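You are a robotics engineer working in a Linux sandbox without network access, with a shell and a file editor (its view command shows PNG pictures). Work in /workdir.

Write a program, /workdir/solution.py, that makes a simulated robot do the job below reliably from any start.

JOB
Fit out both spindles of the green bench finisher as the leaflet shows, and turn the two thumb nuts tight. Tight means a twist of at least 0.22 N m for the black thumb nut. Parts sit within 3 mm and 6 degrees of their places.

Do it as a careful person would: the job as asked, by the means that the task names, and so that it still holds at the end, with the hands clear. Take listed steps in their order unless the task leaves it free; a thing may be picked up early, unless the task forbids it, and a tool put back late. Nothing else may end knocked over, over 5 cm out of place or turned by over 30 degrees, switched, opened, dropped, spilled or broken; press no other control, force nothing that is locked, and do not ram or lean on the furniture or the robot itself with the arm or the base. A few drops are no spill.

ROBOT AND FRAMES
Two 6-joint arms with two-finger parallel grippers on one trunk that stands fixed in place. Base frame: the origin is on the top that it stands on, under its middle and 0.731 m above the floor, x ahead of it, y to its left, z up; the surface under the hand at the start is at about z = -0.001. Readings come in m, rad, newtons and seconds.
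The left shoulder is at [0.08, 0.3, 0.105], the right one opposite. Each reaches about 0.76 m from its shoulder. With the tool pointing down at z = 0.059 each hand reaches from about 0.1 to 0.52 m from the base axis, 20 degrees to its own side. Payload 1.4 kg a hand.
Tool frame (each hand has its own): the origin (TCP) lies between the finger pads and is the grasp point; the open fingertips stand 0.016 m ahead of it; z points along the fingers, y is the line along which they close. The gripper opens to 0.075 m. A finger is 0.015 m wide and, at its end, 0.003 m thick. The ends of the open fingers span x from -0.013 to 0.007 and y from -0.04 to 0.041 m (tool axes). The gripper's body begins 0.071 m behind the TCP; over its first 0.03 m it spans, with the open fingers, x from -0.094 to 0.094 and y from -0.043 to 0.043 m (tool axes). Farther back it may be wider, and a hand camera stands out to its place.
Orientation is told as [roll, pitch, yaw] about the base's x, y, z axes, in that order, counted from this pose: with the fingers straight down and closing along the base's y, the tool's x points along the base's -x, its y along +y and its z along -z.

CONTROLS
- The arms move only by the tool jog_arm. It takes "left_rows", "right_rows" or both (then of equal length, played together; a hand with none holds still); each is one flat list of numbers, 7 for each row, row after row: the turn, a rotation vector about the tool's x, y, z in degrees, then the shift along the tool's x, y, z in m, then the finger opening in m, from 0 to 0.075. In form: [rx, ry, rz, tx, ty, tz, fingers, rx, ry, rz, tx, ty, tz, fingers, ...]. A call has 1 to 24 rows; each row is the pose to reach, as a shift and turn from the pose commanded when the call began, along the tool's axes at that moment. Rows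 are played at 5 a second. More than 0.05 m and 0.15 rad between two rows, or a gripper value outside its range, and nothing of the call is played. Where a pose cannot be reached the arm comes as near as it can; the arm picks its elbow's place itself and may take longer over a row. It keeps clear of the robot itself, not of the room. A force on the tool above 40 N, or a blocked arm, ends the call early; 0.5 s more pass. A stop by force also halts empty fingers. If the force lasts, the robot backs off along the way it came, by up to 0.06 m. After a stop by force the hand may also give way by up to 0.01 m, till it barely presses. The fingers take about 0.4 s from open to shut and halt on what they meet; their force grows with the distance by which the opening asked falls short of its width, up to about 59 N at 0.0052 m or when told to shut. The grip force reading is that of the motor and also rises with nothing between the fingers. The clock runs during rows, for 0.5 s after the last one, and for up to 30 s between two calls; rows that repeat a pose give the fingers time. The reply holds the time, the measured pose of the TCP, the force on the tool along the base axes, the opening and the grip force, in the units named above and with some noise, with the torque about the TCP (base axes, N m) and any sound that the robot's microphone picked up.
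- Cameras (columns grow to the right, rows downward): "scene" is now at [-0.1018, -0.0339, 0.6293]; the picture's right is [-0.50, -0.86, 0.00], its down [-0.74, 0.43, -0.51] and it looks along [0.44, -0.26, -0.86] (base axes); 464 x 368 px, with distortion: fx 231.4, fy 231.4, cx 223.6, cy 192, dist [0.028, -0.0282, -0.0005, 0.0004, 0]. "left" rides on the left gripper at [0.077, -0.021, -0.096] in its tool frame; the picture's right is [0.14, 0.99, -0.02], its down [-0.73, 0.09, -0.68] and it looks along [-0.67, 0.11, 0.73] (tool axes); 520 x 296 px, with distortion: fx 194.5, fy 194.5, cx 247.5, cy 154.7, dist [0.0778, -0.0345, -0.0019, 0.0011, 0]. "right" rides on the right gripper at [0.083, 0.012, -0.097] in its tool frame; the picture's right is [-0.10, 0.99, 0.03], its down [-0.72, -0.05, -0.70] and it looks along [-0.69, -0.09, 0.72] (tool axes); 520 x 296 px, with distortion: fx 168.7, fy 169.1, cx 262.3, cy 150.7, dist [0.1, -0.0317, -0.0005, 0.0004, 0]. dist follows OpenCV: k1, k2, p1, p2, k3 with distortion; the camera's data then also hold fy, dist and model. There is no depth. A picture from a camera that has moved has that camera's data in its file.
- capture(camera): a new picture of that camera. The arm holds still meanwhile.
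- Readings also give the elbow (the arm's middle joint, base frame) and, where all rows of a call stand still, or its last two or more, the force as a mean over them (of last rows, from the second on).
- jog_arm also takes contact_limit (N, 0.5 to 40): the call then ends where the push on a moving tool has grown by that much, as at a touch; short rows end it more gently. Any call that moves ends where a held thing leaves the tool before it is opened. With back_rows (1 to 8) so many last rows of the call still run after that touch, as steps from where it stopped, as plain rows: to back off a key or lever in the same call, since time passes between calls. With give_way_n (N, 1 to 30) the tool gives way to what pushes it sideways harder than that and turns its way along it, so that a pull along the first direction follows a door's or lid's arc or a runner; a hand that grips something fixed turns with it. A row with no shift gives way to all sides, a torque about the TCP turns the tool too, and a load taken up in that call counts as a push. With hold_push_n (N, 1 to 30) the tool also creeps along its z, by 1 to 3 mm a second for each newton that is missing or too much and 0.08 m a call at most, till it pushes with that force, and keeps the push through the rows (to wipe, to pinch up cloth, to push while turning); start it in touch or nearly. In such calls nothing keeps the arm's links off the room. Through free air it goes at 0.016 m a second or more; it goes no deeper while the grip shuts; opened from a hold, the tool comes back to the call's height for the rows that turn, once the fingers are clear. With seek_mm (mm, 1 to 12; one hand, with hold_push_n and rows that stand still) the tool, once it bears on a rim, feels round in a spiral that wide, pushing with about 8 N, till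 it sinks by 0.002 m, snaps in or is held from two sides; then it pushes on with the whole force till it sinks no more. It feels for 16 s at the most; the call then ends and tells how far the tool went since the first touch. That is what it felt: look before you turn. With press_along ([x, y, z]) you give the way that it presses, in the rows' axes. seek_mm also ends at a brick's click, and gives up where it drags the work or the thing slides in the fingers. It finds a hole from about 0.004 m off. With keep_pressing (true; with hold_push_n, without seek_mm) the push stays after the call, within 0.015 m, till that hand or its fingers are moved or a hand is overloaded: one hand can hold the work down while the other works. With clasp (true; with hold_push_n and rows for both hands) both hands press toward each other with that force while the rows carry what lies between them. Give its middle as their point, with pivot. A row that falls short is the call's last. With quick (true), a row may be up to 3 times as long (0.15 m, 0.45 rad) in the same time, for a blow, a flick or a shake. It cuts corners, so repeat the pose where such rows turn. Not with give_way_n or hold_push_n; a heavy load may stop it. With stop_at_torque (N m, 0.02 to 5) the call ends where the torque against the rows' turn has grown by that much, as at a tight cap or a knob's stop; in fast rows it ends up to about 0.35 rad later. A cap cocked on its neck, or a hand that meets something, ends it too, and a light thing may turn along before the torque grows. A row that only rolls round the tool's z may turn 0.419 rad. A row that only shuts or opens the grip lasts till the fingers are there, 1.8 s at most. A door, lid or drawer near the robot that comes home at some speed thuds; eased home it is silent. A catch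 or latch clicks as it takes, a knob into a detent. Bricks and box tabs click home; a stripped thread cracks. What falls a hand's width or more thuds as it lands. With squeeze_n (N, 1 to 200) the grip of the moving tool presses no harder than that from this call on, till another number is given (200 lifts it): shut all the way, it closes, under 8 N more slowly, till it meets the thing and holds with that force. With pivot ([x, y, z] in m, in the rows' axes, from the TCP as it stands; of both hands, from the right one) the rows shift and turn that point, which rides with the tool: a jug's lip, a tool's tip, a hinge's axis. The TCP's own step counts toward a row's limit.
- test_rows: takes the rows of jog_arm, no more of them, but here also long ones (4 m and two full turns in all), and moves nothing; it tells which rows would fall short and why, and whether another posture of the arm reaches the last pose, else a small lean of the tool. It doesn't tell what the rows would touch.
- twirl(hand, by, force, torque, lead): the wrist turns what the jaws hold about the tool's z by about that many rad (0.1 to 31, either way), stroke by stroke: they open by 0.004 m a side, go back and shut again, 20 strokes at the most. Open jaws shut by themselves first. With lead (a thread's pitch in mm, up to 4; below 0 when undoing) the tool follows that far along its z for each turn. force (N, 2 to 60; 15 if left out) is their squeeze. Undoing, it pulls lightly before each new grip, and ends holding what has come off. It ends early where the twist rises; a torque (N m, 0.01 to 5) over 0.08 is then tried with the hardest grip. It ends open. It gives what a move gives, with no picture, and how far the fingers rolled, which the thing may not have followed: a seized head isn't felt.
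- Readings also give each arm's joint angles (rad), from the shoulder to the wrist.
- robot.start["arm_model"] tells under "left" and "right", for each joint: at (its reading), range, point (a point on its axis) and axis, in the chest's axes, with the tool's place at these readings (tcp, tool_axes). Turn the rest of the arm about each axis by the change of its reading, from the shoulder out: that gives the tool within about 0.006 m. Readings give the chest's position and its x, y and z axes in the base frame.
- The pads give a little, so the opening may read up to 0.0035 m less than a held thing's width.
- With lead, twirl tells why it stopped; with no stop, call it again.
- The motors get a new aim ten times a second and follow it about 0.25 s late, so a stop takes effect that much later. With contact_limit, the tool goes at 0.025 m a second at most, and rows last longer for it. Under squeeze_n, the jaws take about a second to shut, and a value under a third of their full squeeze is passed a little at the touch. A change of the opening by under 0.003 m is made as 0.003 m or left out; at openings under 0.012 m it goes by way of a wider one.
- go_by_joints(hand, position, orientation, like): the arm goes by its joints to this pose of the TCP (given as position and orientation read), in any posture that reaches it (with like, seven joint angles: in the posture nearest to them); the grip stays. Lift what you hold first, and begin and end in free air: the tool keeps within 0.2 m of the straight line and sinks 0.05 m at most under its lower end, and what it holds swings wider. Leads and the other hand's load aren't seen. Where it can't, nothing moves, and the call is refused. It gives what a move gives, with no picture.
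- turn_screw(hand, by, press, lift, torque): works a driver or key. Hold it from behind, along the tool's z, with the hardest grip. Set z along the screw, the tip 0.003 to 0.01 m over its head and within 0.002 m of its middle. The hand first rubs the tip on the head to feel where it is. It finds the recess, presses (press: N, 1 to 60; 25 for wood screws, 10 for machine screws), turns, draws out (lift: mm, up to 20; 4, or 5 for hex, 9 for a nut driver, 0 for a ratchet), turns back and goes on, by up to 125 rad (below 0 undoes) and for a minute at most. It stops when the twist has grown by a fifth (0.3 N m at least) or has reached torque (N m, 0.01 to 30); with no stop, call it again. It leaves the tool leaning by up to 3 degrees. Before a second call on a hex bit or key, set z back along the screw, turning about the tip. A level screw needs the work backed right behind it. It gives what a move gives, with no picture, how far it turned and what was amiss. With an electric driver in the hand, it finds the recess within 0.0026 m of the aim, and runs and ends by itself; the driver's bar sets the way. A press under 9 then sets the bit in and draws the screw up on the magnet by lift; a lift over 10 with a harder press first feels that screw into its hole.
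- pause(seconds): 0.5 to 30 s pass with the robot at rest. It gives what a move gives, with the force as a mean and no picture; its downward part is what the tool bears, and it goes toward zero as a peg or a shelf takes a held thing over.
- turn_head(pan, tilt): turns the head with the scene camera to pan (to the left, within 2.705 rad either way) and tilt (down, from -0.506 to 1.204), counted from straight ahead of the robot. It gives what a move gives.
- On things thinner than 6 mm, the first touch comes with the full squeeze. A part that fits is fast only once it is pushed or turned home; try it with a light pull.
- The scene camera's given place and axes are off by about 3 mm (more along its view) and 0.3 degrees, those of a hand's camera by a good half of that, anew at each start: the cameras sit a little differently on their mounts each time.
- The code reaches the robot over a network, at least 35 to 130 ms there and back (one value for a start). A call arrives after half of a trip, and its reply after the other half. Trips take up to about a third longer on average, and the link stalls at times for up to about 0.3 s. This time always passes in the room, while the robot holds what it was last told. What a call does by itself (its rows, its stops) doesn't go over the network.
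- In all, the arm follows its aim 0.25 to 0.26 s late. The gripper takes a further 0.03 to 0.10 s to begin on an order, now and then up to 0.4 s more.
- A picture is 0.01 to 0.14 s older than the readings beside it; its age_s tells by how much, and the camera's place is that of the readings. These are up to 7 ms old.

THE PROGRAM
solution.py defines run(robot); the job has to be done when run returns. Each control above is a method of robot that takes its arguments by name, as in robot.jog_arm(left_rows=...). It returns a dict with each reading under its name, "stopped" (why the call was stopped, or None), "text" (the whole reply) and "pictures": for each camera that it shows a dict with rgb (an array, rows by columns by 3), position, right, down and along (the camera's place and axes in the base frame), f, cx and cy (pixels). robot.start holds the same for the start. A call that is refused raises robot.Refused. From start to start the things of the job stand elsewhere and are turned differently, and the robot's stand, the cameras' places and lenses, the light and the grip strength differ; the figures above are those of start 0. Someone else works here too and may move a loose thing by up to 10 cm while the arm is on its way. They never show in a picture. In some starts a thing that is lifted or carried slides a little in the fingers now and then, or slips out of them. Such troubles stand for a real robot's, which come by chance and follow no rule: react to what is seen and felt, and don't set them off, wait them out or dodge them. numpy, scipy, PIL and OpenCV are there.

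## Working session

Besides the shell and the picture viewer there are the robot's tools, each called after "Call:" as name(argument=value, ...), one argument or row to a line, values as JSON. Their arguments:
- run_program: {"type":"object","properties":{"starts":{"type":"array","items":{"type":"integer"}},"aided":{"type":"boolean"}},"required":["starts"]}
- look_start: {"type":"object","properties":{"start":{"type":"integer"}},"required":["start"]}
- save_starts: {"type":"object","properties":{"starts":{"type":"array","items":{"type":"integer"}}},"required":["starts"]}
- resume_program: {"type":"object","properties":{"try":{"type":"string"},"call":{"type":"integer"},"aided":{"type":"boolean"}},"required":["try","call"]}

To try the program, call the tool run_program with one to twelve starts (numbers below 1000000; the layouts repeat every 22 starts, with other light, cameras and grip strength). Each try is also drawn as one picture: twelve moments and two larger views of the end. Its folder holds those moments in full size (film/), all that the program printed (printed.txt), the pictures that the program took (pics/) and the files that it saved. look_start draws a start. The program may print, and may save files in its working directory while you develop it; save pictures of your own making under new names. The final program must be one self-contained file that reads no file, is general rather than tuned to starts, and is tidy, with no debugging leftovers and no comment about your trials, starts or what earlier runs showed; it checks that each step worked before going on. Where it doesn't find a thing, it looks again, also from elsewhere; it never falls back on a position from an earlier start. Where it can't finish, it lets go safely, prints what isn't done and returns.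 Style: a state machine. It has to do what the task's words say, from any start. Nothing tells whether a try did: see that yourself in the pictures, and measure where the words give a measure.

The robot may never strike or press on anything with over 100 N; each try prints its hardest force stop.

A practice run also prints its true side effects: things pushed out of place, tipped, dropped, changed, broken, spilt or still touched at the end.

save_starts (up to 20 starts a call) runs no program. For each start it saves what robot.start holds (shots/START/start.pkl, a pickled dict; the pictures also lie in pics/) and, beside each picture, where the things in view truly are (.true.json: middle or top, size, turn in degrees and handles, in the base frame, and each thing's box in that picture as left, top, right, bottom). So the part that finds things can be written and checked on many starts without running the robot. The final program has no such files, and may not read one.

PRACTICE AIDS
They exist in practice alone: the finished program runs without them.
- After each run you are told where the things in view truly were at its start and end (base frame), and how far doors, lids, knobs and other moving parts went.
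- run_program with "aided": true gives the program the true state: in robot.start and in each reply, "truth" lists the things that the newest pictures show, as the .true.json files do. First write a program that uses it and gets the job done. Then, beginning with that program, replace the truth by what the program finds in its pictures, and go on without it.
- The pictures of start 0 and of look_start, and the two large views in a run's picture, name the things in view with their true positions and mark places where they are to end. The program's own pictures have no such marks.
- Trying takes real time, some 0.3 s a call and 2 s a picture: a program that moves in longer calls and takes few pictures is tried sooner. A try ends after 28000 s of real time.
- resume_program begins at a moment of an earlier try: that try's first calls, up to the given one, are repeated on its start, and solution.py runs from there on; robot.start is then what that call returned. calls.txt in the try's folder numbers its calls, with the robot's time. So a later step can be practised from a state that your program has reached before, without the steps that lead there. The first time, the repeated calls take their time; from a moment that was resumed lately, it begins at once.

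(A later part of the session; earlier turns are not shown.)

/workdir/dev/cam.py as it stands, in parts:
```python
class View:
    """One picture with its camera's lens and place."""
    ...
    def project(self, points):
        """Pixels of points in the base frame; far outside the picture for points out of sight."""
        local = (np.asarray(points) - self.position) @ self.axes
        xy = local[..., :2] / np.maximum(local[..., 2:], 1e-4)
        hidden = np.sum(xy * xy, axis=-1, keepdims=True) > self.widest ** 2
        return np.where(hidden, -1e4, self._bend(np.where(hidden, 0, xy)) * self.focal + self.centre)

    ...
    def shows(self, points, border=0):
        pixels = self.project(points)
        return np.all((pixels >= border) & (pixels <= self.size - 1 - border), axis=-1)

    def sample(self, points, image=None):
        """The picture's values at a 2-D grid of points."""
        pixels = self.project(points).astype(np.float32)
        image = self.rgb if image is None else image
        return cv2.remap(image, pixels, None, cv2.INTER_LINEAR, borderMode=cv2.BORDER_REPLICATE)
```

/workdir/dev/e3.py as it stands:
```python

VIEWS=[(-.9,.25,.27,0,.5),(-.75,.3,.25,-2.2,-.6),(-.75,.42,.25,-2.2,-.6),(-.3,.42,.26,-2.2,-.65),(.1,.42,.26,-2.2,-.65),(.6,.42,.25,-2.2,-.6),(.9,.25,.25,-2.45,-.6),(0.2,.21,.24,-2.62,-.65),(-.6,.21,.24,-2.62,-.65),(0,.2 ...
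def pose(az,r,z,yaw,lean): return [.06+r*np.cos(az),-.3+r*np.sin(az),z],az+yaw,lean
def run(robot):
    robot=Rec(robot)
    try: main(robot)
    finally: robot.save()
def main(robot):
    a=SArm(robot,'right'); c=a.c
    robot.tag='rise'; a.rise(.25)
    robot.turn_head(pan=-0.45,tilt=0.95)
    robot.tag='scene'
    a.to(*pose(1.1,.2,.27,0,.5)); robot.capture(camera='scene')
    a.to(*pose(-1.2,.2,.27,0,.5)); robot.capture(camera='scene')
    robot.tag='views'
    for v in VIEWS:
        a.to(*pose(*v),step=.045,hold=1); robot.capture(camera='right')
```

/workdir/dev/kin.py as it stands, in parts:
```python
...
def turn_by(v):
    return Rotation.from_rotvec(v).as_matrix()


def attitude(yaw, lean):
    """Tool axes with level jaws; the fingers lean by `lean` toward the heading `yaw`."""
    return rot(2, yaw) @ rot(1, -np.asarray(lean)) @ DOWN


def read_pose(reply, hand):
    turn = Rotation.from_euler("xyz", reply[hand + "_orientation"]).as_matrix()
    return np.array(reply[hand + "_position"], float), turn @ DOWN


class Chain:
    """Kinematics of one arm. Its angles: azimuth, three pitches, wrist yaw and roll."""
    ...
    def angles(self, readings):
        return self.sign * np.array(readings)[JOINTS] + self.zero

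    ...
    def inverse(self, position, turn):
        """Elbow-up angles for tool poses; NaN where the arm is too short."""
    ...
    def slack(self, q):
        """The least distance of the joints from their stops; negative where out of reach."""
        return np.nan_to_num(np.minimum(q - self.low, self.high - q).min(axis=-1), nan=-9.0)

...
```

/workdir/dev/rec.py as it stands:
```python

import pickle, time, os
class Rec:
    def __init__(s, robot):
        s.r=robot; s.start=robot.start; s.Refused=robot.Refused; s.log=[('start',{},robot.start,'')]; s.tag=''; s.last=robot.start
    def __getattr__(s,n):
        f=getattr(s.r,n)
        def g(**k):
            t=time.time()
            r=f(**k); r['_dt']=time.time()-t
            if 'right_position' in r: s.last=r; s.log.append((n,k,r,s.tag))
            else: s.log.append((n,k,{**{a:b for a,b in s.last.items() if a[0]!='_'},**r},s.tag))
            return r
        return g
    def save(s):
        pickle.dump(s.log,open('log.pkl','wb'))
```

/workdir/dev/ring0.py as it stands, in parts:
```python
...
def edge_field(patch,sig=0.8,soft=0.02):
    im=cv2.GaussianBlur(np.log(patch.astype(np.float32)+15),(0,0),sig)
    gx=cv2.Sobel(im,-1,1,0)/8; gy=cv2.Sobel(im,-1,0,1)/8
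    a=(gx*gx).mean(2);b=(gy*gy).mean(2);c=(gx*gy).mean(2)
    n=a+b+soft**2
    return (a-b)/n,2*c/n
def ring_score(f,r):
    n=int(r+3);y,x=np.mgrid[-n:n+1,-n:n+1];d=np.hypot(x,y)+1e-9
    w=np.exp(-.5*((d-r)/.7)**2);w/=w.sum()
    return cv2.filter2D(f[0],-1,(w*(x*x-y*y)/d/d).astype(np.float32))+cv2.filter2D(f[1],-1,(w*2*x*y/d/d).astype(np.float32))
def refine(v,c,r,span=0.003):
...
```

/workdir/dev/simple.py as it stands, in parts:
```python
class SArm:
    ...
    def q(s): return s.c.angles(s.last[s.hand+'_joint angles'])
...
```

View /workdir/v/m0.png

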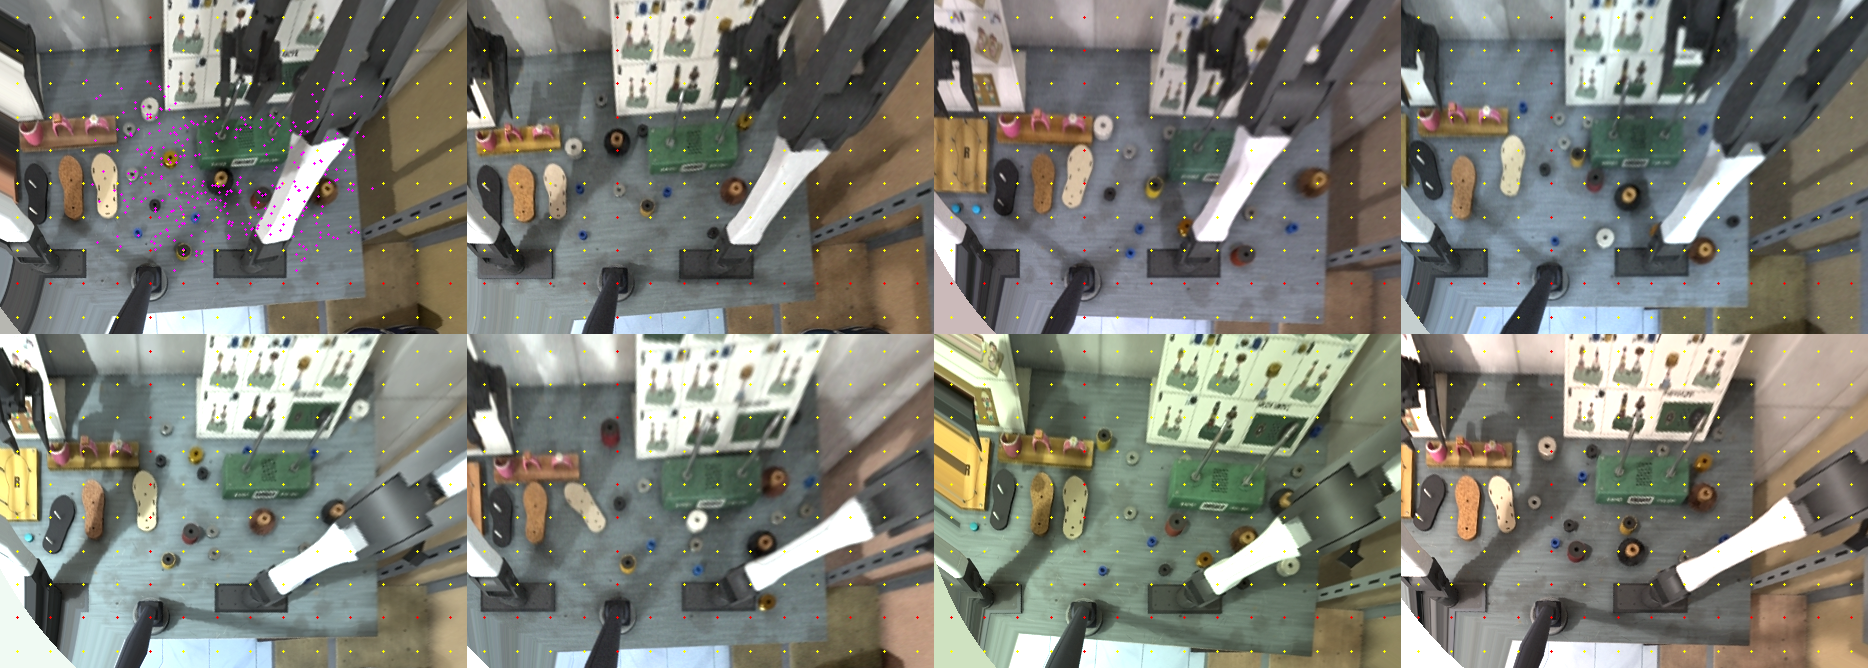

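```bash
cd /workdir; sed -i 's/-2.62,-.65/-2.56,-.65/g' dev/e3.py; cat dev/kin.py dev/rec.py dev/simple.py dev/e3.py > solution.py; python3 -c "
from solution import *
c=Chain(pickle.load(open('shots/11/start.pkl','rb')),'right')
for v in VIEWS[6:9]:
    p,y,l=pose(*v);q=c.inverse(np.array(p),attitude(y,l));print(q.round(2),c.slack(q).round(3))
"
```

```text
[ 0.39 -0.4   1.62  1.68 -0.55  2.01] 0.046
[-0.46 -0.6   1.79  1.71 -0.61  1.98] 0.062
[-1.26 -0.6   1.79  1.71 -0.61  1.98] 0.061
```

Call:
run_program(
  starts=[21,4,13,14,33,18,10,12,5],
  aided=true,
)

```text
start 21: the program ran to its end; ended at 50 s after 37 calls; force stops 0; side effects: none; picture: runs/008_start21/film.png
truly, at the start (base frame, m): steel flange middle [0.525, -0.029, 0.003], turned 66.0 degrees; red sanding drum middle [0.167, -0.32, 0.015], turned 171.0 degrees; blue spacer middle [0.294, -0.195, 0.006], turned 127.0 degrees; yellow sanding drum middle [0.221, -0.209, 0.013], turned 91.0 degrees; brass burnishing disc middle [0.298, -0.261, 0.007], turned -142.0 degrees; steel flange middle [0.323, -0.093, 0.003], turned 106.0 degrees; steel flange middle [0.233, -0.372, 0.003], turned 102.0 degrees; black round brush middle [0.308, -0.432, 0.017], turned 10.0 degrees; white felt mop middle [0.328, -0.524, 0.009], turned -94.0 degrees; blue spacer middle [0.138, -0.548, 0.006], turned 145.0 degrees; brown round brush middle [0.436, -0.555, 0.017], turned -125.0 degrees; steel flange middle [0.299, -0.609, 0.003], turned -88.0 degrees; black thumb nut middle [0.47, -0.069, 0.008], turned -154.0 degrees; black thumb nut middle [0.61, -0.578, 0.008], turned 98.0 degrees; pink heel cup middle [0.458, 0.283, 0.022], turned 5.0 degrees; pink buckle strap middle [0.47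, 0.205, 0.027], turned 5.0 degrees
truly, at the end (base frame, m): steel flange middle [0.525, -0.029, 0.003], turned 66.0 degrees; red sanding drum middle [0.167, -0.32, 0.015], turned 171.0 degrees; blue spacer middle [0.294, -0.195, 0.006], turned 127.0 degrees; yellow sanding drum middle [0.221, -0.209, 0.013], turned 91.0 degrees; brass burnishing disc middle [0.298, -0.261, 0.007], turned -142.0 degrees; steel flange middle [0.323, -0.093, 0.003], turned 106.0 degrees; steel flange middle [0.233, -0.372, 0.003], turned 102.0 degrees; black round brush middle [0.308, -0.432, 0.017], turned 10.0 degrees; white felt mop middle [0.328, -0.524, 0.009], turned -94.0 degrees; blue spacer middle [0.138, -0.548, 0.006], turned 145.0 degrees; brown round brush middle [0.436, -0.555, 0.017], turned -125.0 degrees; steel flange middle [0.299, -0.609, 0.003], turned -88.0 degrees; black thumb nut middle [0.47, -0.069, 0.008], turned -154.0 degrees; black thumb nut middle [0.61, -0.578, 0.008], turned 98.0 degrees; pink heel cup middle [0.458, 0.283, 0.022], turned 5.0 degrees; pink buckle strap middle [0.47, 0.205, 0.027], turned 5.0 degrees

start 4: the program ran to its end; ended at 50 s after 37 calls; force stops 0; side effects: none; picture: runs/008_start4/film.png
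truly, at the start (base frame, m): steel flange middle [0.181, -0.233, 0.002], turned -155.0 degrees; red sanding drum middle [0.384, -0.101, 0.013], turned 71.0 degrees; blue spacer middle [0.593, -0.027, 0.005], turned -51.0 degrees; yellow sanding drum middle [0.392, -0.011, 0.011], turned 73.0 degrees; blue spacer middle [0.294, -0.061, 0.005], turned -165.0 degrees; brass burnishing disc middle [0.523, -0.032, 0.005], turned -166.0 degrees; steel flange middle [0.474, -0.106, 0.002], turned -78.0 degrees; black round brush middle [0.438, -0.53, 0.014], turned 60.0 degrees; white felt mop middle [0.136, -0.56, 0.007], turned 48.0 degrees; brown round brush middle [0.226, -0.344, 0.014], turned -71.0 degrees; black thumb nut middle [0.273, -0.166, 0.006], turned 96.0 degrees; pink heel cup middle [0.48, 0.296, 0.024], turned 1.0 degrees; pink buckle strap middle [0.487, 0.209, 0.03], turned 1.0 degrees; right black outsole middle [0.285, 0.305, 0.015], turned -5.0 degrees; right cork midsole middle [0.327, 0.199, 0.004], turned 1.0 degrees; pink flower strap middle [0.488, 0.114, 0.024], turned 1.0 degrees
truly, at the end (base frame, m): steel flange middle [0.181, -0.233, 0.002], turned -155.0 degrees; red sanding drum middle [0.384, -0.101, 0.013], turned 71.0 degrees; blue spacer middle [0.593, -0.027, 0.005], turned -51.0 degrees; yellow sanding drum middle [0.392, -0.011, 0.011], turned 73.0 degrees; blue spacer middle [0.294, -0.061, 0.005], turned -165.0 degrees; brass burnishing disc middle [0.523, -0.032, 0.005], turned -166.0 degrees; steel flange middle [0.474, -0.106, 0.002], turned -78.0 degrees; steel flange middle [0.284, -0.595, 0.002], turned 86.0 degrees; black round brush middle [0.438, -0.53, 0.014], turned 60.0 degrees; white felt mop middle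 [0.136, -0.56, 0.007], turned 48.0 degrees; blue spacer middle [0.63, -0.576, 0.005], turned 180.0 degrees; brown round brush middle [0.226, -0.344, 0.014], turned -71.0 degrees; black thumb nut middle [0.273, -0.166, 0.006], turned 96.0 degrees; black thumb nut middle [0.389, -0.61, 0.006], turned -160.0 degrees; pink heel cup middle [0.48, 0.296, 0.024], turned 1.0 degrees; pink buckle strap middle [0.487, 0.209, 0.03], turned 1.0 degrees

start 13: the program ran to its end; ended at 50 s after 37 calls; force stops 0; side effects: none; picture: runs/008_start13/film.png
truly, at the start (base frame, m): steel flange middle [0.231, -0.089, -0.003], turned -75.0 degrees; red sanding drum middle [0.277, -0.244, 0.009], turned 131.0 degrees; yellow sanding drum middle [0.127, -0.004, 0.007], turned 142.0 degrees; blue spacer middle [0.25, -0.035, 0.0], turned -59.0 degrees; brass burnishing disc middle [0.375, -0.034, 0.0], turned 179.0 degrees; steel flange middle [0.246, -0.461, -0.003], turned -171.0 degrees; steel flange middle [0.24, -0.172, -0.003], turned -138.0 degrees; black round brush middle [0.16, -0.389, 0.011], turned 180.0 degrees; white felt mop middle [0.131, -0.073, 0.002], turned 71.0 degrees; blue spacer middle [0.429, -0.084, 0.0], turned 21.0 degrees; brown round brush middle [0.344, -0.559, 0.011], turned -101.0 degrees; steel flange middle [0.173, -0.599, -0.003], turned 23.0 degrees; black thumb nut middle [0.286, -0.377, 0.001], turned -143.0 degrees; black thumb nut middle [0.429, -0.525, 0.001], turned -51.0 degrees; pink heel cup middle [0.462, 0.292, 0.019], turned 0.0 degrees; pink buckle strap middle [0.468, 0.205, 0.024], turned 0.0 degrees
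truly, at the end (base frame, m): steel flange middle [0.231, -0.089, -0.003], turned -75.0 degrees; red sanding drum middle [0.277, -0.244, 0.009], turned 131.0 degrees; yellow sanding drum middle [0.127, -0.004, 0.007], turned 142.0 degrees; blue spacer middle [0.25, -0.035, 0.0], turned -59.0 degrees; brass burnishing disc middle [0.375, -0.034, 0.0], turned 179.0 degrees; steel flange middle [0.24, -0.172, -0.003], turned -138.0 degrees; black round brush middle [0.16, -0.389, 0.011], turned 180.0 degrees; white felt mop middle [0.131, -0.073, 0.002], turned 71.0 degrees; blue spacer middle [0.429, -0.084, 0.0], turned 21.0 degrees; brown round brush middle [0.344, -0.559, 0.011], turned -101.0 degrees; steel flange middle [0.173, -0.599, -0.003], turned 23.0 degrees; black thumb nut middle [0.286, -0.377, 0.001], turned -143.0 degrees; black thumb nut middle [0.429, -0.525, 0.001], turned -51.0 degrees; pink heel cup middle [0.462, 0.292, 0.019], turned 0.0 degrees; pink buckle strap middle [0.468, 0.205, 0.024], turned 0.0 degrees; right black outsole middle [0.308, 0.295, 0.011], turned 0.0 degrees

start 14: the program ran to its end; ended at 53 s after 37 calls; force stops 0; side effects: none; picture: runs/008_start14/film.png
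truly, at the start (base frame, m): steel flange middle [0.21, -0.23, -0.001], turned -122.0 degrees; red sanding drum middle [0.532, 0.022, 0.011], turned -143.0 degrees; blue spacer middle [0.396, -0.568, 0.002], turned -67.0 degrees; yellow sanding drum middle [0.151, -0.029, 0.009], turned 25.0 degrees; blue spacer middle [0.135, -0.235, 0.002], turned -111.0 degrees; brass burnishing disc middle [0.04, -0.439, 0.002], turned -38.0 degrees; steel flange middle [0.385, -0.076, -0.001], turned 61.0 degrees; steel flange middle [0.29, -0.47, -0.001], turned 18.0 degrees; black round brush middle [0.205, -0.418, 0.013], turned 157.0 degrees; white felt mop middle [0.278, -0.231, 0.005], turned 134.0 degrees; blue spacer middle [0.209, -0.098, 0.002], turned -129.0 degrees; brown round brush middle [0.387, -0.453, 0.013], turned -150.0 degrees; steel flange middle [0.31, -0.556, -0.001], turned -1.0 degrees; black thumb nut middle [0.33, -0.005, 0.004], turned 37.0 degrees; black thumb nut middle [0.582, -0.519, 0.004], turned 99.0 degrees; pink buckle strap middle [0.437, 0.248, 0.023], turned 2.0 degrees
truly, at the end (base frame, m): steel flange middle [0.21, -0.23, -0.001], turned -122.0 degrees; red sanding drum middle [0.532, 0.022, 0.011], turned -143.0 degrees; blue spacer middle [0.396, -0.568, 0.002], turned -67.0 degrees; yellow sanding drum middle [0.151, -0.029, 0.009], turned 25.0 degrees; blue spacer middle [0.135, -0.235, 0.002], turned -111.0 degrees; brass burnishing disc middle [0.04, -0.439, 0.002], turned -38.0 degrees; steel flange middle [0.385, -0.076, -0.001], turned 61.0 degrees; steel flange middle [0.29, -0.47, -0.001], turned 18.0 degrees; black round brush middle [0.205, -0.418, 0.013], turned 157.0 degrees; white felt mop middle [0.278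, -0.231, 0.005], turned 134.0 degrees; blue spacer middle [0.209, -0.098, 0.002], turned -129.0 degrees; brown round brush middle [0.387, -0.453, 0.013], turned -150.0 degrees; steel flange middle [0.31, -0.556, -0.001], turned -1.0 degrees; black thumb nut middle [0.33, -0.005, 0.004], turned 37.0 degrees; black thumb nut middle [0.582, -0.519, 0.004], turned 99.0 degrees; pink buckle strap middle [0.437, 0.248, 0.023], turned 2.0 degrees

start 33: the program ran to its end; ended at 50 s after 37 calls; force stops 0; side effects: none; picture: runs/008_start33/film.png
truly, at the start (base frame, m): steel flange middle [0.351, -0.124, -0.005], turned -136.0 degrees; red sanding drum middle [0.477, -0.285, 0.006], turned 145.0 degrees; blue spacer middle [0.584, -0.031, -0.002], turned 143.0 degrees; yellow sanding drum middle [0.159, -0.05, 0.004], turned 70.0 degrees; blue spacer middle [0.115, -0.497, -0.002], turned 122.0 degrees; brass burnishing disc middle [0.176, -0.323, -0.002], turned 161.0 degrees; steel flange middle [0.192, -0.437, -0.005], turned 1.0 degrees; steel flange middle [0.509, 0.008, -0.005], turned -1.0 degrees; black round brush middle [0.237, -0.261, 0.008], turned 21.0 degrees; white felt mop middle [0.465, -0.09, 0.0], turned 49.0 degrees; blue spacer middle [0.315, -0.033, -0.002], turned 87.0 degrees; brown round brush middle [0.368, -0.514, 0.008], turned 151.0 degrees; steel flange middle [0.476, -0.388, -0.005], turned -154.0 degrees; black thumb nut middle [0.372, -0.053, -0.001], turned -2.0 degrees; black thumb nut middle [0.45, -0.562, -0.001], turned 45.0 degrees; pink heel cup middle [0.439, 0.315, 0.015], turned 3.0 degrees
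truly, at the end (base frame, m): steel flange middle [0.351, -0.124, -0.005], turned -136.0 degrees; red sanding drum middle [0.477, -0.285, 0.006], turned 145.0 degrees; blue spacer middle [0.584, -0.031, -0.002], turned 143.0 degrees; yellow sanding drum middle [0.159, -0.05, 0.004], turned 70.0 degrees; blue spacer middle [0.115, -0.497, -0.002], turned 122.0 degrees; brass burnishing disc middle [0.176, -0.323, -0.002], turned 161.0 degrees; steel flange middle [0.192, -0.437, -0.005], turned 1.0 degrees; steel flange middle [0.509, 0.008, -0.005], turned -1.0 degrees; black round brush middle [0.237, -0.261, 0.008], turned 21.0 degrees; white felt mop middle [0.465, -0.09, 0.0], turned 49.0 degrees; blue spacer middle [0.315, -0.033, -0.002], turned 87.0 degrees; brown round brush middle [0.368, -0.514, 0.008], turned 151.0 degrees; steel flange middle [0.476, -0.388, -0.005], turned -154.0 degrees; black thumb nut middle [0.372, -0.053, -0.001], turned -2.0 degrees; black thumb nut middle [0.45, -0.562, -0.001], turned 45.0 degrees; pink heel cup middle [0.439, 0.315, 0.015], turned 3.0 degrees

start 18: the program ran to its end; ended at 52 s after 37 calls; force stops 0; side effects: none; picture: runs/008_start18/film.png
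truly, at the start (base frame, m): steel flange middle [0.477, -0.141, -0.003], turned 118.0 degrees; red sanding drum middle [0.273, -0.266, 0.008], turned 166.0 degrees; blue spacer middle [0.228, -0.199, -0.001], turned -173.0 degrees; yellow sanding drum middle [0.524, -0.056, 0.006], turned 64.0 degrees; blue spacer middle [0.561, -0.69, -0.001], turned 25.0 degrees; brass burnishing disc middle [0.174, -0.355, 0.0], turned 92.0 degrees; steel flange middle [0.313, -0.133, -0.003], turned -88.0 degrees; steel flange middle [0.468, -0.299, -0.003], turned -76.0 degrees; black round brush middle [0.339, -0.585, 0.01], turned -76.0 degrees; white felt mop middle [0.155, -0.604, 0.002], turned -12.0 degrees; blue spacer middle [0.141, -0.053, -0.001], turned 116.0 degrees; brown round brush middle [0.228, -0.468, 0.01], turned -16.0 degrees; steel flange middle [0.443, -0.638, -0.003], turned 20.0 degrees; black thumb nut middle [0.142, -0.236, 0.001], turned 61.0 degrees; black thumb nut middle [0.104, -0.469, 0.001], turned -44.0 degrees; right black outsole middle [0.353, 0.247, 0.01], turned -9.0 degrees
truly, at the end (base frame, m): steel flange middle [0.477, -0.141, -0.003], turned 118.0 degrees; red sanding drum middle [0.273, -0.266, 0.008], turned 166.0 degrees; blue spacer middle [0.228, -0.199, -0.001], turned -173.0 degrees; yellow sanding drum middle [0.524, -0.056, 0.006], turned 64.0 degrees; blue spacer middle [0.561, -0.69, -0.001], turned 25.0 degrees; brass burnishing disc middle [0.174, -0.355, 0.0], turned 92.0 degrees; steel flange middle [0.313, -0.133, -0.003], turned -88.0 degrees; steel flange middle [0.468, -0.299, -0.003], turned -76.0 degrees; black round brush middle [0.339, -0.585, 0.01], turned -76.0 degrees; white felt mop middle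 [0.155, -0.604, 0.002], turned -12.0 degrees; blue spacer middle [0.141, -0.053, -0.001], turned 116.0 degrees; brown round brush middle [0.228, -0.468, 0.01], turned -16.0 degrees; steel flange middle [0.443, -0.638, -0.003], turned 20.0 degrees; black thumb nut middle [0.142, -0.236, 0.001], turned 61.0 degrees; black thumb nut middle [0.104, -0.469, 0.001], turned -44.0 degrees; right black outsole middle [0.353, 0.247, 0.01], turned -9.0 degrees

start 10: the program ran to its end; ended at 39 s after 37 calls; force stops 1, the hardest at 40 N; side effects: none; picture: runs/008_start10/film.png
truly, at the start (base frame, m): steel flange middle [0.504, -0.36, -0.001], turned 178.0 degrees; red sanding drum middle [0.451, 0.004, 0.01], turned 140.0 degrees; blue spacer middle [0.212, -0.513, 0.002], turned -62.0 degrees; yellow sanding drum middle [0.484, -0.471, 0.008], turned 152.0 degrees; blue spacer middle [0.068, -0.155, 0.002], turned 113.0 degrees; brass burnishing disc middle [0.147, -0.359, 0.002], turned -21.0 degrees; steel flange middle [0.294, -0.187, -0.001], turned 31.0 degrees; steel flange middle [0.255, -0.142, -0.001], turned -15.0 degrees; black round brush middle [0.295, -0.367, 0.012], turned 106.0 degrees; white felt mop middle [0.305, -0.26, 0.004], turned 73.0 degrees; blue spacer middle [0.247, 0.028, 0.002], turned -132.0 degrees; brown round brush middle [0.362, -0.491, 0.012], turned -52.0 degrees; black thumb nut middle [0.634, -0.549, 0.003], turned 108.0 degrees; black thumb nut middle [0.432, -0.11, 0.003], turned 45.0 degrees; pink heel cup middle [0.432, 0.323, 0.019], turned 5.0 degrees; pink buckle strap middle [0.444, 0.243, 0.024], turned 5.0 degrees
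truly, at the end (base frame, m): red sanding drum middle [0.451, 0.004, 0.01], turned 140.0 degrees; blue spacer middle [0.212, -0.513, 0.002], turned -62.0 degrees; blue spacer middle [0.068, -0.155, 0.002], turned 113.0 degrees; steel flange middle [0.294, -0.187, -0.001], turned 31.0 degrees; steel flange middle [0.255, -0.142, -0.001], turned -15.0 degrees; white felt mop middle [0.305, -0.26, 0.004], turned 73.0 degrees; blue spacer middle [0.247, 0.028, 0.002], turned -132.0 degrees; brown round brush middle [0.362, -0.491, 0.012], turned -52.0 degrees; black thumb nut middle [0.432, -0.11, 0.003], turned 45.0 degrees; pink heel cup middle [0.432, 0.323, 0.019], turned 5.0 degrees; pink buckle strap middle [0.444, 0.243, 0.024], turned 5.0 degrees; right cork midsole middle [0.31, 0.232, 0.0], turned -2.0 degrees; right black outsole middle [0.283, 0.332, 0.013], turned 23.0 degrees; pink flower strap middle [0.451, 0.154, 0.019], turned 5.0 degrees; right cream footbed middle [0.311, 0.128, -0.001], turned 6.0 degrees; sandal leaflet middle [0.568, 0.529, 0.131], turned -85.0 degrees
STOP stopped in row 3 (right hand): the force on the tool passed its limit at 40 N (the readings are from after the stop); the commanded pose is now the measured one

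start 12: the program ran to its end; ended at 50 s after 37 calls; force stops 0; side effects: none; picture: runs/008_start12/film.png
truly, at the start (base frame, m): steel flange middle [0.557, 0.162, -0.002], turned 156.0 degrees; red sanding drum middle [0.196, -0.332, 0.01], turned -97.0 degrees; blue spacer middle [0.451, -0.198, 0.001], turned 143.0 degrees; yellow sanding drum middle [0.217, -0.063, 0.008], turned 85.0 degrees; blue spacer middle [0.231, 0.069, 0.001], turned -157.0 degrees; brass burnishing disc middle [0.431, 0.165, 0.002], turned -34.0 degrees; steel flange middle [0.587, 0.086, -0.002], turned 129.0 degrees; steel flange middle [0.414, -0.341, -0.002], turned -101.0 degrees; black round brush middle [0.491, -0.482, 0.012], turned 169.0 degrees; white felt mop middle [0.393, 0.012, 0.004], turned -161.0 degrees; blue spacer middle [0.265, -0.337, 0.001], turned 58.0 degrees; brown round brush middle [0.254, -0.194, 0.012], turned -133.0 degrees; steel flange middle [0.096, -0.137, -0.002], turned -78.0 degrees; black thumb nut middle [0.297, 0.174, 0.003], turned -57.0 degrees; black thumb nut middle [0.28, -0.448, 0.003], turned -1.0 degrees; pink buckle strap middle [0.499, 0.325, 0.025], turned -6.0 degrees
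truly, at the end (base frame, m): steel flange middle [0.557, 0.162, -0.002], turned 156.0 degrees; red sanding drum middle [0.196, -0.332, 0.01], turned -97.0 degrees; yellow sanding drum middle [0.217, -0.063, 0.008], turned 85.0 degrees; blue spacer middle [0.231, 0.069, 0.001], turned -157.0 degrees; brass burnishing disc middle [0.431, 0.165, 0.002], turned -34.0 degrees; steel flange middle [0.587, 0.086, -0.002], turned 129.0 degrees; steel flange middle [0.414, -0.341, -0.002], turned -101.0 degrees; black round brush middle [0.491, -0.482, 0.012], turned 169.0 degrees; white felt mop middle [0.393, 0.012, 0.004], turned -161.0 degrees; blue spacer middle [0.265, -0.337, 0.001], turned 58.0 degrees; brown round brush middle [0.254, -0.194, 0.012], turned -133.0 degrees; steel flange middle [0.096, -0.137, -0.002], turned -78.0 degrees; black thumb nut middle [0.297, 0.174, 0.003], turned -57.0 degrees; black thumb nut middle [0.28, -0.448, 0.003], turned -1.0 degrees; pink buckle strap middle [0.499, 0.325, 0.025], turned -6.0 degrees; right cork midsole middle [0.339, 0.334, 0.0], turned -6.0 degrees

start 5: the program ran to its end; ended at 50 s after 37 calls; force stops 0; side effects: none; picture: runs/008_start5/film.png
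truly, at the start (base frame, m): steel flange middle [0.204, -0.492, 0.004], turned -22.0 degrees; red sanding drum middle [0.076, -0.462, 0.015], turned 143.0 degrees; blue spacer middle [0.159, -0.614, 0.007], turned 35.0 degrees; yellow sanding drum middle [0.275, -0.207, 0.013], turned 172.0 degrees; blue spacer middle [0.158, -0.166, 0.007], turned -173.0 degrees; brass burnishing disc middle [0.162, -0.302, 0.007], turned 136.0 degrees; steel flange middle [0.439, -0.254, 0.004], turned 28.0 degrees; steel flange middle [0.384, -0.136, 0.004], turned 112.0 degrees; white felt mop middle [0.452, -0.059, 0.009], turned 166.0 degrees; blue spacer middle [0.086, -0.138, 0.007], turned 4.0 degrees; brown round brush middle [0.286, -0.666, 0.018], turned 89.0 degrees; steel flange middle [0.419, -0.578, 0.004], turned 173.0 degrees; black thumb nut middle [0.434, -0.366, 0.008], turned -56.0 degrees; black thumb nut middle [0.257, -0.078, 0.008], turned 113.0 degrees; pink heel cup middle [0.448, 0.207, 0.026], turned -2.0 degrees; right black outsole middle [0.283, 0.231, 0.017], turned -5.0 degrees
truly, at the end (base frame, m): steel flange middle [0.204, -0.492, 0.004], turned -22.0 degrees; red sanding drum middle [0.076, -0.462, 0.015], turned 143.0 degrees; blue spacer middle [0.159, -0.614, 0.007], turned 35.0 degrees; yellow sanding drum middle [0.275, -0.207, 0.013], turned 172.0 degrees; blue spacer middle [0.158, -0.166, 0.007], turned -173.0 degrees; brass burnishing disc middle [0.162, -0.302, 0.007], turned 136.0 degrees; steel flange middle [0.439, -0.254, 0.004], turned 28.0 degrees; steel flange middle [0.384, -0.136, 0.004], turned 112.0 degrees; black round brush middle [0.197, -0.393, 0.018], turned 78.0 degrees; white felt mop middle [0.452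, -0.059, 0.009], turned 166.0 degrees; blue spacer middle [0.086, -0.138, 0.007], turned 4.0 degrees; brown round brush middle [0.286, -0.666, 0.018], turned 89.0 degrees; steel flange middle [0.419, -0.578, 0.004], turned 173.0 degrees; black thumb nut middle [0.434, -0.366, 0.008], turned -56.0 degrees; black thumb nut middle [0.257, -0.078, 0.008], turned 113.0 degrees; pink heel cup middle [0.448, 0.207, 0.026], turned -2.0 degrees
```

```bash
cd /workdir; cat > dev/t.py <<'E'
import pickle,sys,json
exec(open('dev/kin.py').read()+open('dev/cam.py').read())
np.set_printoptions(precision=3,suppress=True,linewidth=180)
L=pickle.load(open('runs/008_start10/log.pkl','rb'));c=Chain(L[0][2],'right')
for i,(n,k,r,t) in enumerate(L):
    if n=='jog_arm' and r['stopped']:
        print(i,t,r['right_position'],r['right_ft_force'],c.angles(r['right_joint angles']),r['_cmd']);j=i
        for m in range(i-4,i):
            if '_cmd' in L[m][2]: print('prev',L[m][2]['right_position'],c.angles(L[m][2]['right_joint angles'])-L[m][2]['_cmd'],L[m][2]['right_ft_force'])
ims=[L[i][2]['pictures']['right']['rgb'][::-1,::-1,::-1] for i in (j-1,j+1) if 'right' in L[i][2]['pictures']]
cv2.imwrite('v/m0.png',np.hstack(ims))
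E
python3 dev/t.py; ls runs/008_start10/film
```

```text
11 views [0.2959, -0.5266, 0.2533] [0.4, -3.0, 4.3] [-1.157  0.03   1.245  1.753 -0.564  1.834] [-1.047  0.32   0.933  1.669 -0.563  1.966]
prev [0.2065, -0.4901, 0.2629] [-0.008 -0.017  0.034  0.017  0.009 -0.007] [-3.5, 1.5, -4.5]
prev [0.2799, -0.5065, 0.2561] [ 0.008 -0.008 -0.023 -0.012  0.026 -0.02 ] [1.2, 0.6, 1.4]
00_0s.png
01_8s.png
02_8s.png
03_8s.png
04_13s.png
05_19s.png
06_19s.png
07_25s.png
08_31s.png
09_38s.png
10_38s.png
11_39s.png
```

View /workdir/v/m0.png

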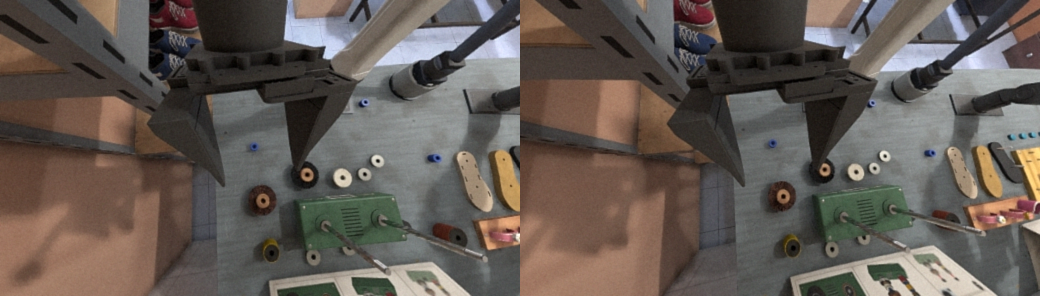

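```bash
cd /workdir
cat > dev/data.py <<'E'
import pickle,sys,json,time
from scipy.optimize import least_squares
from scipy import ndimage
np.set_printoptions(precision=1,suppress=True,linewidth=200)
NAMES={'steel flange':'flange','red sanding drum':'red drum','blue spacer':'spacer','yellow sanding drum':'yellow drum','brass burnishing disc':'brass disc','black round brush':'black brush','brown round brush':'brown brush','white felt mop':'mop','black thumb nut':'nut'}
NOM={'flange':(38,10),'red drum':(52,32),'spacer':(25,15),'yellow drum':(42,28),'brass disc':(43,16),'black brush':(80,36),'brown brush':(80,36),'mop':(54,20),'nut':(34,18)}
RUNS=[f'runs/008_start{i}' for i in (21,4,13,14,33,18,12,5)]
def load(run):
    L=pickle.load(open(run+'/log.pkl','rb'));T={}
    for n,k,r,tag in L:
        for t in r.get('truth',[]):
            if t['name'] in NAMES: T[(NAMES[t['name']],)+tuple(t['centre'][:2])]=t
    if not T: return L,[],1,0
    s=sum(t['size'][0] for t in T.values())/sum(NOM[k[0]][0] for k in T)*1e3
    z0=np.mean([[t['centre'][2]-NOM[k[0]][1]*s/2e3,t['foot_top_z'][1]-NOM[k[0]][1]*s/1e3] for k,t in T.items()])
    return L,[(k[0],np.array([k[1],k[2],z0+NOM[k[0]][1]*s/1e3])) for k in T],s,z0
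E
cat > dev/pnp.py <<'E'
exec(open('dev/kin.py').read()+open('dev/cam.py').read()+open('dev/ring0.py').read()+open('dev/data.py').read())
def cands(v,z0,s):
    st=.0015;zp=z0+.018;x,y=np.meshgrid(np.arange(0,.7,st),np.arange(-.75,.25,st));G=np.dstack([x,y,x*0+zp])
    f=edge_field(v.sample(G),.8,.02);ok=v.shows(G,6)
    hole=ring_score(f,.0062*s/st);out=np.max([ring_score(f,r*1e-3*s/st) for r in (12.5,14,15.5,17,18.5,20,21.5,23,25,26.5,28)],axis=0)
    S=np.minimum(hole,out)*ok;pk=(S==ndimage.maximum_filter(S,15))&(S>.4)
    return G[pk]
ALL={}
for run in RUNS:
    L,T,s,z0=load(run);P=np.array([t[1] for t in T]);c=Chain(L[0][2],'right');print(run,len(T),round(s,3),round(z0,4));ALL[run]=[]
    for i,(n,k,r,tag) in enumerate(L):
        if n!='capture': continue
        v=View(r['pictures'][k['camera']]);C=cands(v,z0,s)
        if len(C)<4: continue
        U=v.project(C);p,R=read_pose(r,'right')
        if k['camera']=='scene': p=v.position.copy()
        p0,A0=v.position.copy(),v.axes.copy()
        def setp(x): D=turn_by(x[3:]);v.position=p+x[:3]+D@(p0-p);v.axes=D@A0
        def res(x,a,b): setp(x);return np.r_[(v.project(a)-b).ravel(),x[:3]/.03]
        D=(C[:,None,:2]-P[None,:,:2]).reshape(-1,2);D=D[np.linalg.norm(D,axis=1)<.07]
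        if len(D)<3: continue
        d=D[np.exp(-(np.linalg.norm(D[:,None]-D[None],axis=2)/.015)**2).sum(1).argmax()]
        M=np.linalg.norm(C[:,None,:2]-d-P[None,:,:2],axis=2);a,b=np.nonzero(M<.018);x=np.zeros(6)
        for th in (5,3,2):
            x=least_squares(res,x,args=(P[b],U[a]),loss='cauchy').x;setp(x)
            a,b=np.nonzero(np.linalg.norm(U[:,None]-v.project(P)[None],axis=2)<th)
        if len(a)<4: continue
        obs=[]
        for j in b:
            RR=NOM[T[j][0]][0]/2e3*s if 'brush' not in T[j][0] else .015*s
            if 'drum' in T[j][0] or 'nut' in T[j][0] or 1: cc,rr,qq=refine(v,P[j],.0062*s)
            obs.append(v.project(cc))
        o=least_squares(res,x,args=(P[b],np.array(obs)),loss='cauchy',f_scale=.4);setp(o.x)
        ALL[run].append((i,k['camera'],b,np.array(obs),v.position.copy(),v.axes.copy()))
        if run in RUNS[:2]: print(k['camera'][0],len(C),len(a),'q',c.angles(r['right_joint angles']),'dp',o.x[:3]*1e3,'rot',np.degrees(o.x[3:]),'tool',np.degrees(R.T@o.x[3:]),R.T@o.x[:3]*1e3,'res',np.median(np.abs(o.fun)).round(2))
pickle.dump(ALL,open('dev/obs.pkl','wb'))
E
time python3 dev/pnp.py
```

```text
runs/008_start21 15 1.074 -0.0021
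s 19 11 q [ 1.1 -0.4  1.3  1.7 -0.  -0. ] dp [-2.6  2.5  1.6] rot [-0.  -0.1 -0.2] tool [ 0.2 -0.   0.2] [-1.7  3.5 -0.8] res 0.09
s 20 9 q [-1.2 -0.4  1.3  1.7 -0.  -0. ] dp [-5.3  0.5 -2.6] rot [ 0.2 -0.5 -0.3] tool [-0.3 -0.   0.6] [ 3.5 -4.7  1.1] res 0.07
r 7 5 q [-0.9 -0.2  1.2  1.7 -0.   0. ] dp [ 0.8  4.3 -1.6] rot [ 2.7  1.4 -0.1] tool [-0.4  3.1  0.4] [3.3 3.3 0.2] res 0.07
r 14 10 q [-1.2 -0.1  1.4  1.7 -0.6  1.8] dp [ 3.5  4.6 -4.1] rot [1.5 0.9 0.7] tool [ 1.7 -0.6  0.3] [ 1.5 -4.   5.6] res 0.14
r 19 11 q [-1.   0.3  0.9  1.7 -0.6  2. ] dp [ 2.4  1.4 -6.7] rot [1.8 1.4 0.1] tool [ 1.7 -1.   1. ] [-1.6 -0.9  7. ] res 0.16
r 19 11 q [-0.6  0.3  0.9  1.7 -0.6  2. ] dp [ 2.7  0.9 -3.8] rot [0.5 1.7 0.1] tool [ 1.3 -1.1  0.7] [-0.1  0.9  4.7] res 0.09
r 15 5 q [-0.2  0.3  0.9  1.7 -0.6  2. ] dp [ 4.4 -1.1 -3.6] rot [-0.5  1.9  0.1] tool [ 1.2 -1.4  0.7] [-1.   4.4  3.7] res 0.01
r 6 4 q [ 0.3  0.3  0.9  1.7 -0.6  2. ] dp [ 3.2 -1.3 -4.3] rot [-1.7  0.9  0.1] tool [ 0.7 -1.7  0.4] [-3.5  3.2  2.8] res 0.06
r 8 6 q [ 0.4 -0.4  1.6  1.7 -0.6  2. ] dp [ 4.4 -2.4 -7.3] rot [-2.1  0.4  0. ] tool [ 0.4 -2.   0.3] [-6.3  4.3  4.5] res 0.16
r 13 9 q [-0.4 -0.6  1.8  1.7 -0.6  2. ] dp [ 0.4 -0.4 -4.9] rot [0.1 1.  0.4] tool [ 0.8 -0.6  0.1] [-3.   0.5  4. ] res 0.16
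r 13 11 q [-1.2 -0.6  1.8  1.7 -0.6  2. ] dp [ 4.1  3.1 -6. ] rot [1.9 1.1 0.3] tool [ 1.7 -1.1  0.9] [-0.2 -3.3  7.2] res 0.14
r 11 7 q [-0.  -0.4  1.4  1.7 -0.   0. ] dp [-2.   0.7 -2.4] rot [-0.5  1.6 -0.1] tool [ 0.5  1.6 -0.1] [2.8 0.7 1.3] res 0.19
r 10 4 q [ 0.3 -0.   1.1  1.7 -0.   0. ] dp [-3.2 -4.2 -0.9] rot [-1.1  1.3  0.3] tool [ 0.5  1.6 -0.5] [ 4.2 -3.1 -1. ] res 0.04
r 11 8 q [ 0.9  0.3  0.9  1.7  0.5 -1.9] dp [ 0.8 -6.3  0.3] rot [-2.5 -0.3 -0.1] tool [-1.9  1.2 -1.1] [2.8 5.6 1.2] res 0.13
r 8 7 q [ 0.5  0.3  1.   1.7  0.6 -2. ] dp [-2.4 -3.6  2.2] rot [-1.9  0.5  0.3] tool [-1.3  0.9 -1.3] [ 1.7  4.3 -1.4] res 0.09
r 14 9 q [ 0.1  0.3  1.   1.6  0.6 -2. ] dp [-1.  -0.  -0.3] rot [-1.   1.8  0.4] tool [-1.4  0.2 -1.5] [-0.5  0.9  0. ] res 0.11
r 6 6 q [-0.4  0.3  1.   1.7  0.6 -1.9] dp [-0.4  2.3 -1.1] rot [0.6 2.1 0.4] tool [-1.5 -0.5 -1.6] [-2.5  0.6 -0.4] res 0.06
runs/008_start4 15 0.946 -0.0025
s 19 10 q [ 1.1 -0.4  1.3  1.7 -0.  -0. ] dp [-1.8 -1.8 -3.9] rot [0.3 0.2 0.2] tool [-0.3 -0.2 -0.1] [4.  0.8 2.3] res 0.07
s 23 9 q [-1.2 -0.4  1.3  1.7  0.   0. ] dp [-3.  -0.1 -7.9] rot [ 0.1 -0.1  0.2] tool [-0.2  0.1 -0.2] [ 4.6 -2.8  6.5] res 0.04
r 6 4 q [-0.9 -0.2  1.2  1.7 -0.  -0. ] dp [-23.3   0.6  -5.1] rot [-5.1 -5.5  0.8] tool [-1.3 -7.4 -0.3] [ 15.7 -17.8  -2.3] res 0.07
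r 11 8 q [-1.2 -0.1  1.4  1.7 -0.6  1.8] dp [-28.5 -22.4   5.5] rot [-2.8 -4.3  1.7] tool [-2.2  3.7 -3.3] [-24.6  16.2 -21.9] res 0.32
r 13 7 q [-1.1  0.3  0.9  1.7 -0.6  2. ] dp [-13.6 -14.1  10.8] rot [-4.4 -2.2  0.9] tool [-3.4  1.3 -3.5] [ -7.1  11.  -18.1] res 0.08
r 15 7 q [-0.6  0.3  0.9  1.7 -0.6  1.9] dp [ -6.6 -10.   11.6] rot [-3.5 -3.7  0.9] tool [-3.5  0.8 -3.7] [ -2.3   3.8 -16.1] res 0.07
r 16 7 q [-0.2  0.3  0.9  1.7 -0.6  1.9] dp [12.8  8.8 14.2] rot [-4.1 -2.7  2.6] tool [-2.  -2.3 -4.7] [19.8  6.3 -3.2] res 0.29
r 14 5 q [ 0.3  0.3  0.9  1.7 -0.6  2. ] dp [-2.6  6.2  9.8] rot [-0.1 -5.5  1.1] tool [-3.9 -0.  -4. ] [10.6 -3.1 -4.5] res 0.06
r 14 7 q [ 0.4 -0.4  1.6  1.7 -0.6  2. ] dp [-3.1  6.2 12. ] rot [ 0.6 -5.5  0.8] tool [-4.   0.5 -3.9] [12.1 -2.9 -6.2] res 0.07
r 13 8 q [-0.5 -0.6  1.8  1.7 -0.6  2. ] dp [-5.9 -6.9 12.5] rot [-3.2 -4.3  1.1] tool [-3.6  0.8 -4. ] [  0.2   1.1 -15.5] res 0.12
r 13 10 q [-1.2 -0.6  1.8  1.7 -0.6  2. ] dp [-13.3 -12.2  11.4] rot [-5.  -0.8  1.2] tool [-3.3  1.  -3.9] [ -3.8  12.7 -16.7] res 0.09
r 20 6 q [-0.  -0.4  1.4  1.7 -0.   0. ] dp [-7.8  0.7  9.2] rot [-0.7 -4.8  1.2] tool [ 0.1 -4.7 -1.4] [  3.5   0.7 -11.6] res 0.12
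r 16 9 q [ 0.9  0.3  1.   1.6  0.5 -1.9] dp [-12.3  10.1  12.5] rot [ 1.5 -3.   0.7] tool [2.5 2.3 0.7] [ -5.6  -5.6 -18.6] res 0.11
r 16 7 q [ 0.5  0.3  1.   1.7  0.6 -1.9] dp [-9.2  8.4 13.4] rot [ 0.7 -3.2  1.1] tool [2.8 1.9 0.7] [ -2.2   0.1 -18.1] res 0.12
r 12 5 q [ 0.1  0.3  1.   1.7  0.6 -1.9] dp [-7.   5.2 13.1] rot [-0.5 -3.2  1. ] tool [2.8 1.8 0.8] [  1.6   4.6 -15. ] res 0.14
r 9 6 q [-0.4  0.3  1.   1.7  0.6 -1.9] dp [-8.6 -2.2 12.1] rot [-1.6 -2.9  1. ] tool [3.1 1.4 0.9] [ 9.1  8.8 -8.1] res 0.07
runs/008_start13 15 1.051 -0.0081
runs/008_start14 15 1.033 -0.0057
runs/008_start33 15 0.971 -0.0096
runs/008_start18 15 0.995 -0.008
runs/008_start12 15 1.026 -0.0066
runs/008_start5 15 1.033 -0.0011
real	0m50.434s
user	0m48.913s
sys	0m1.829s
```

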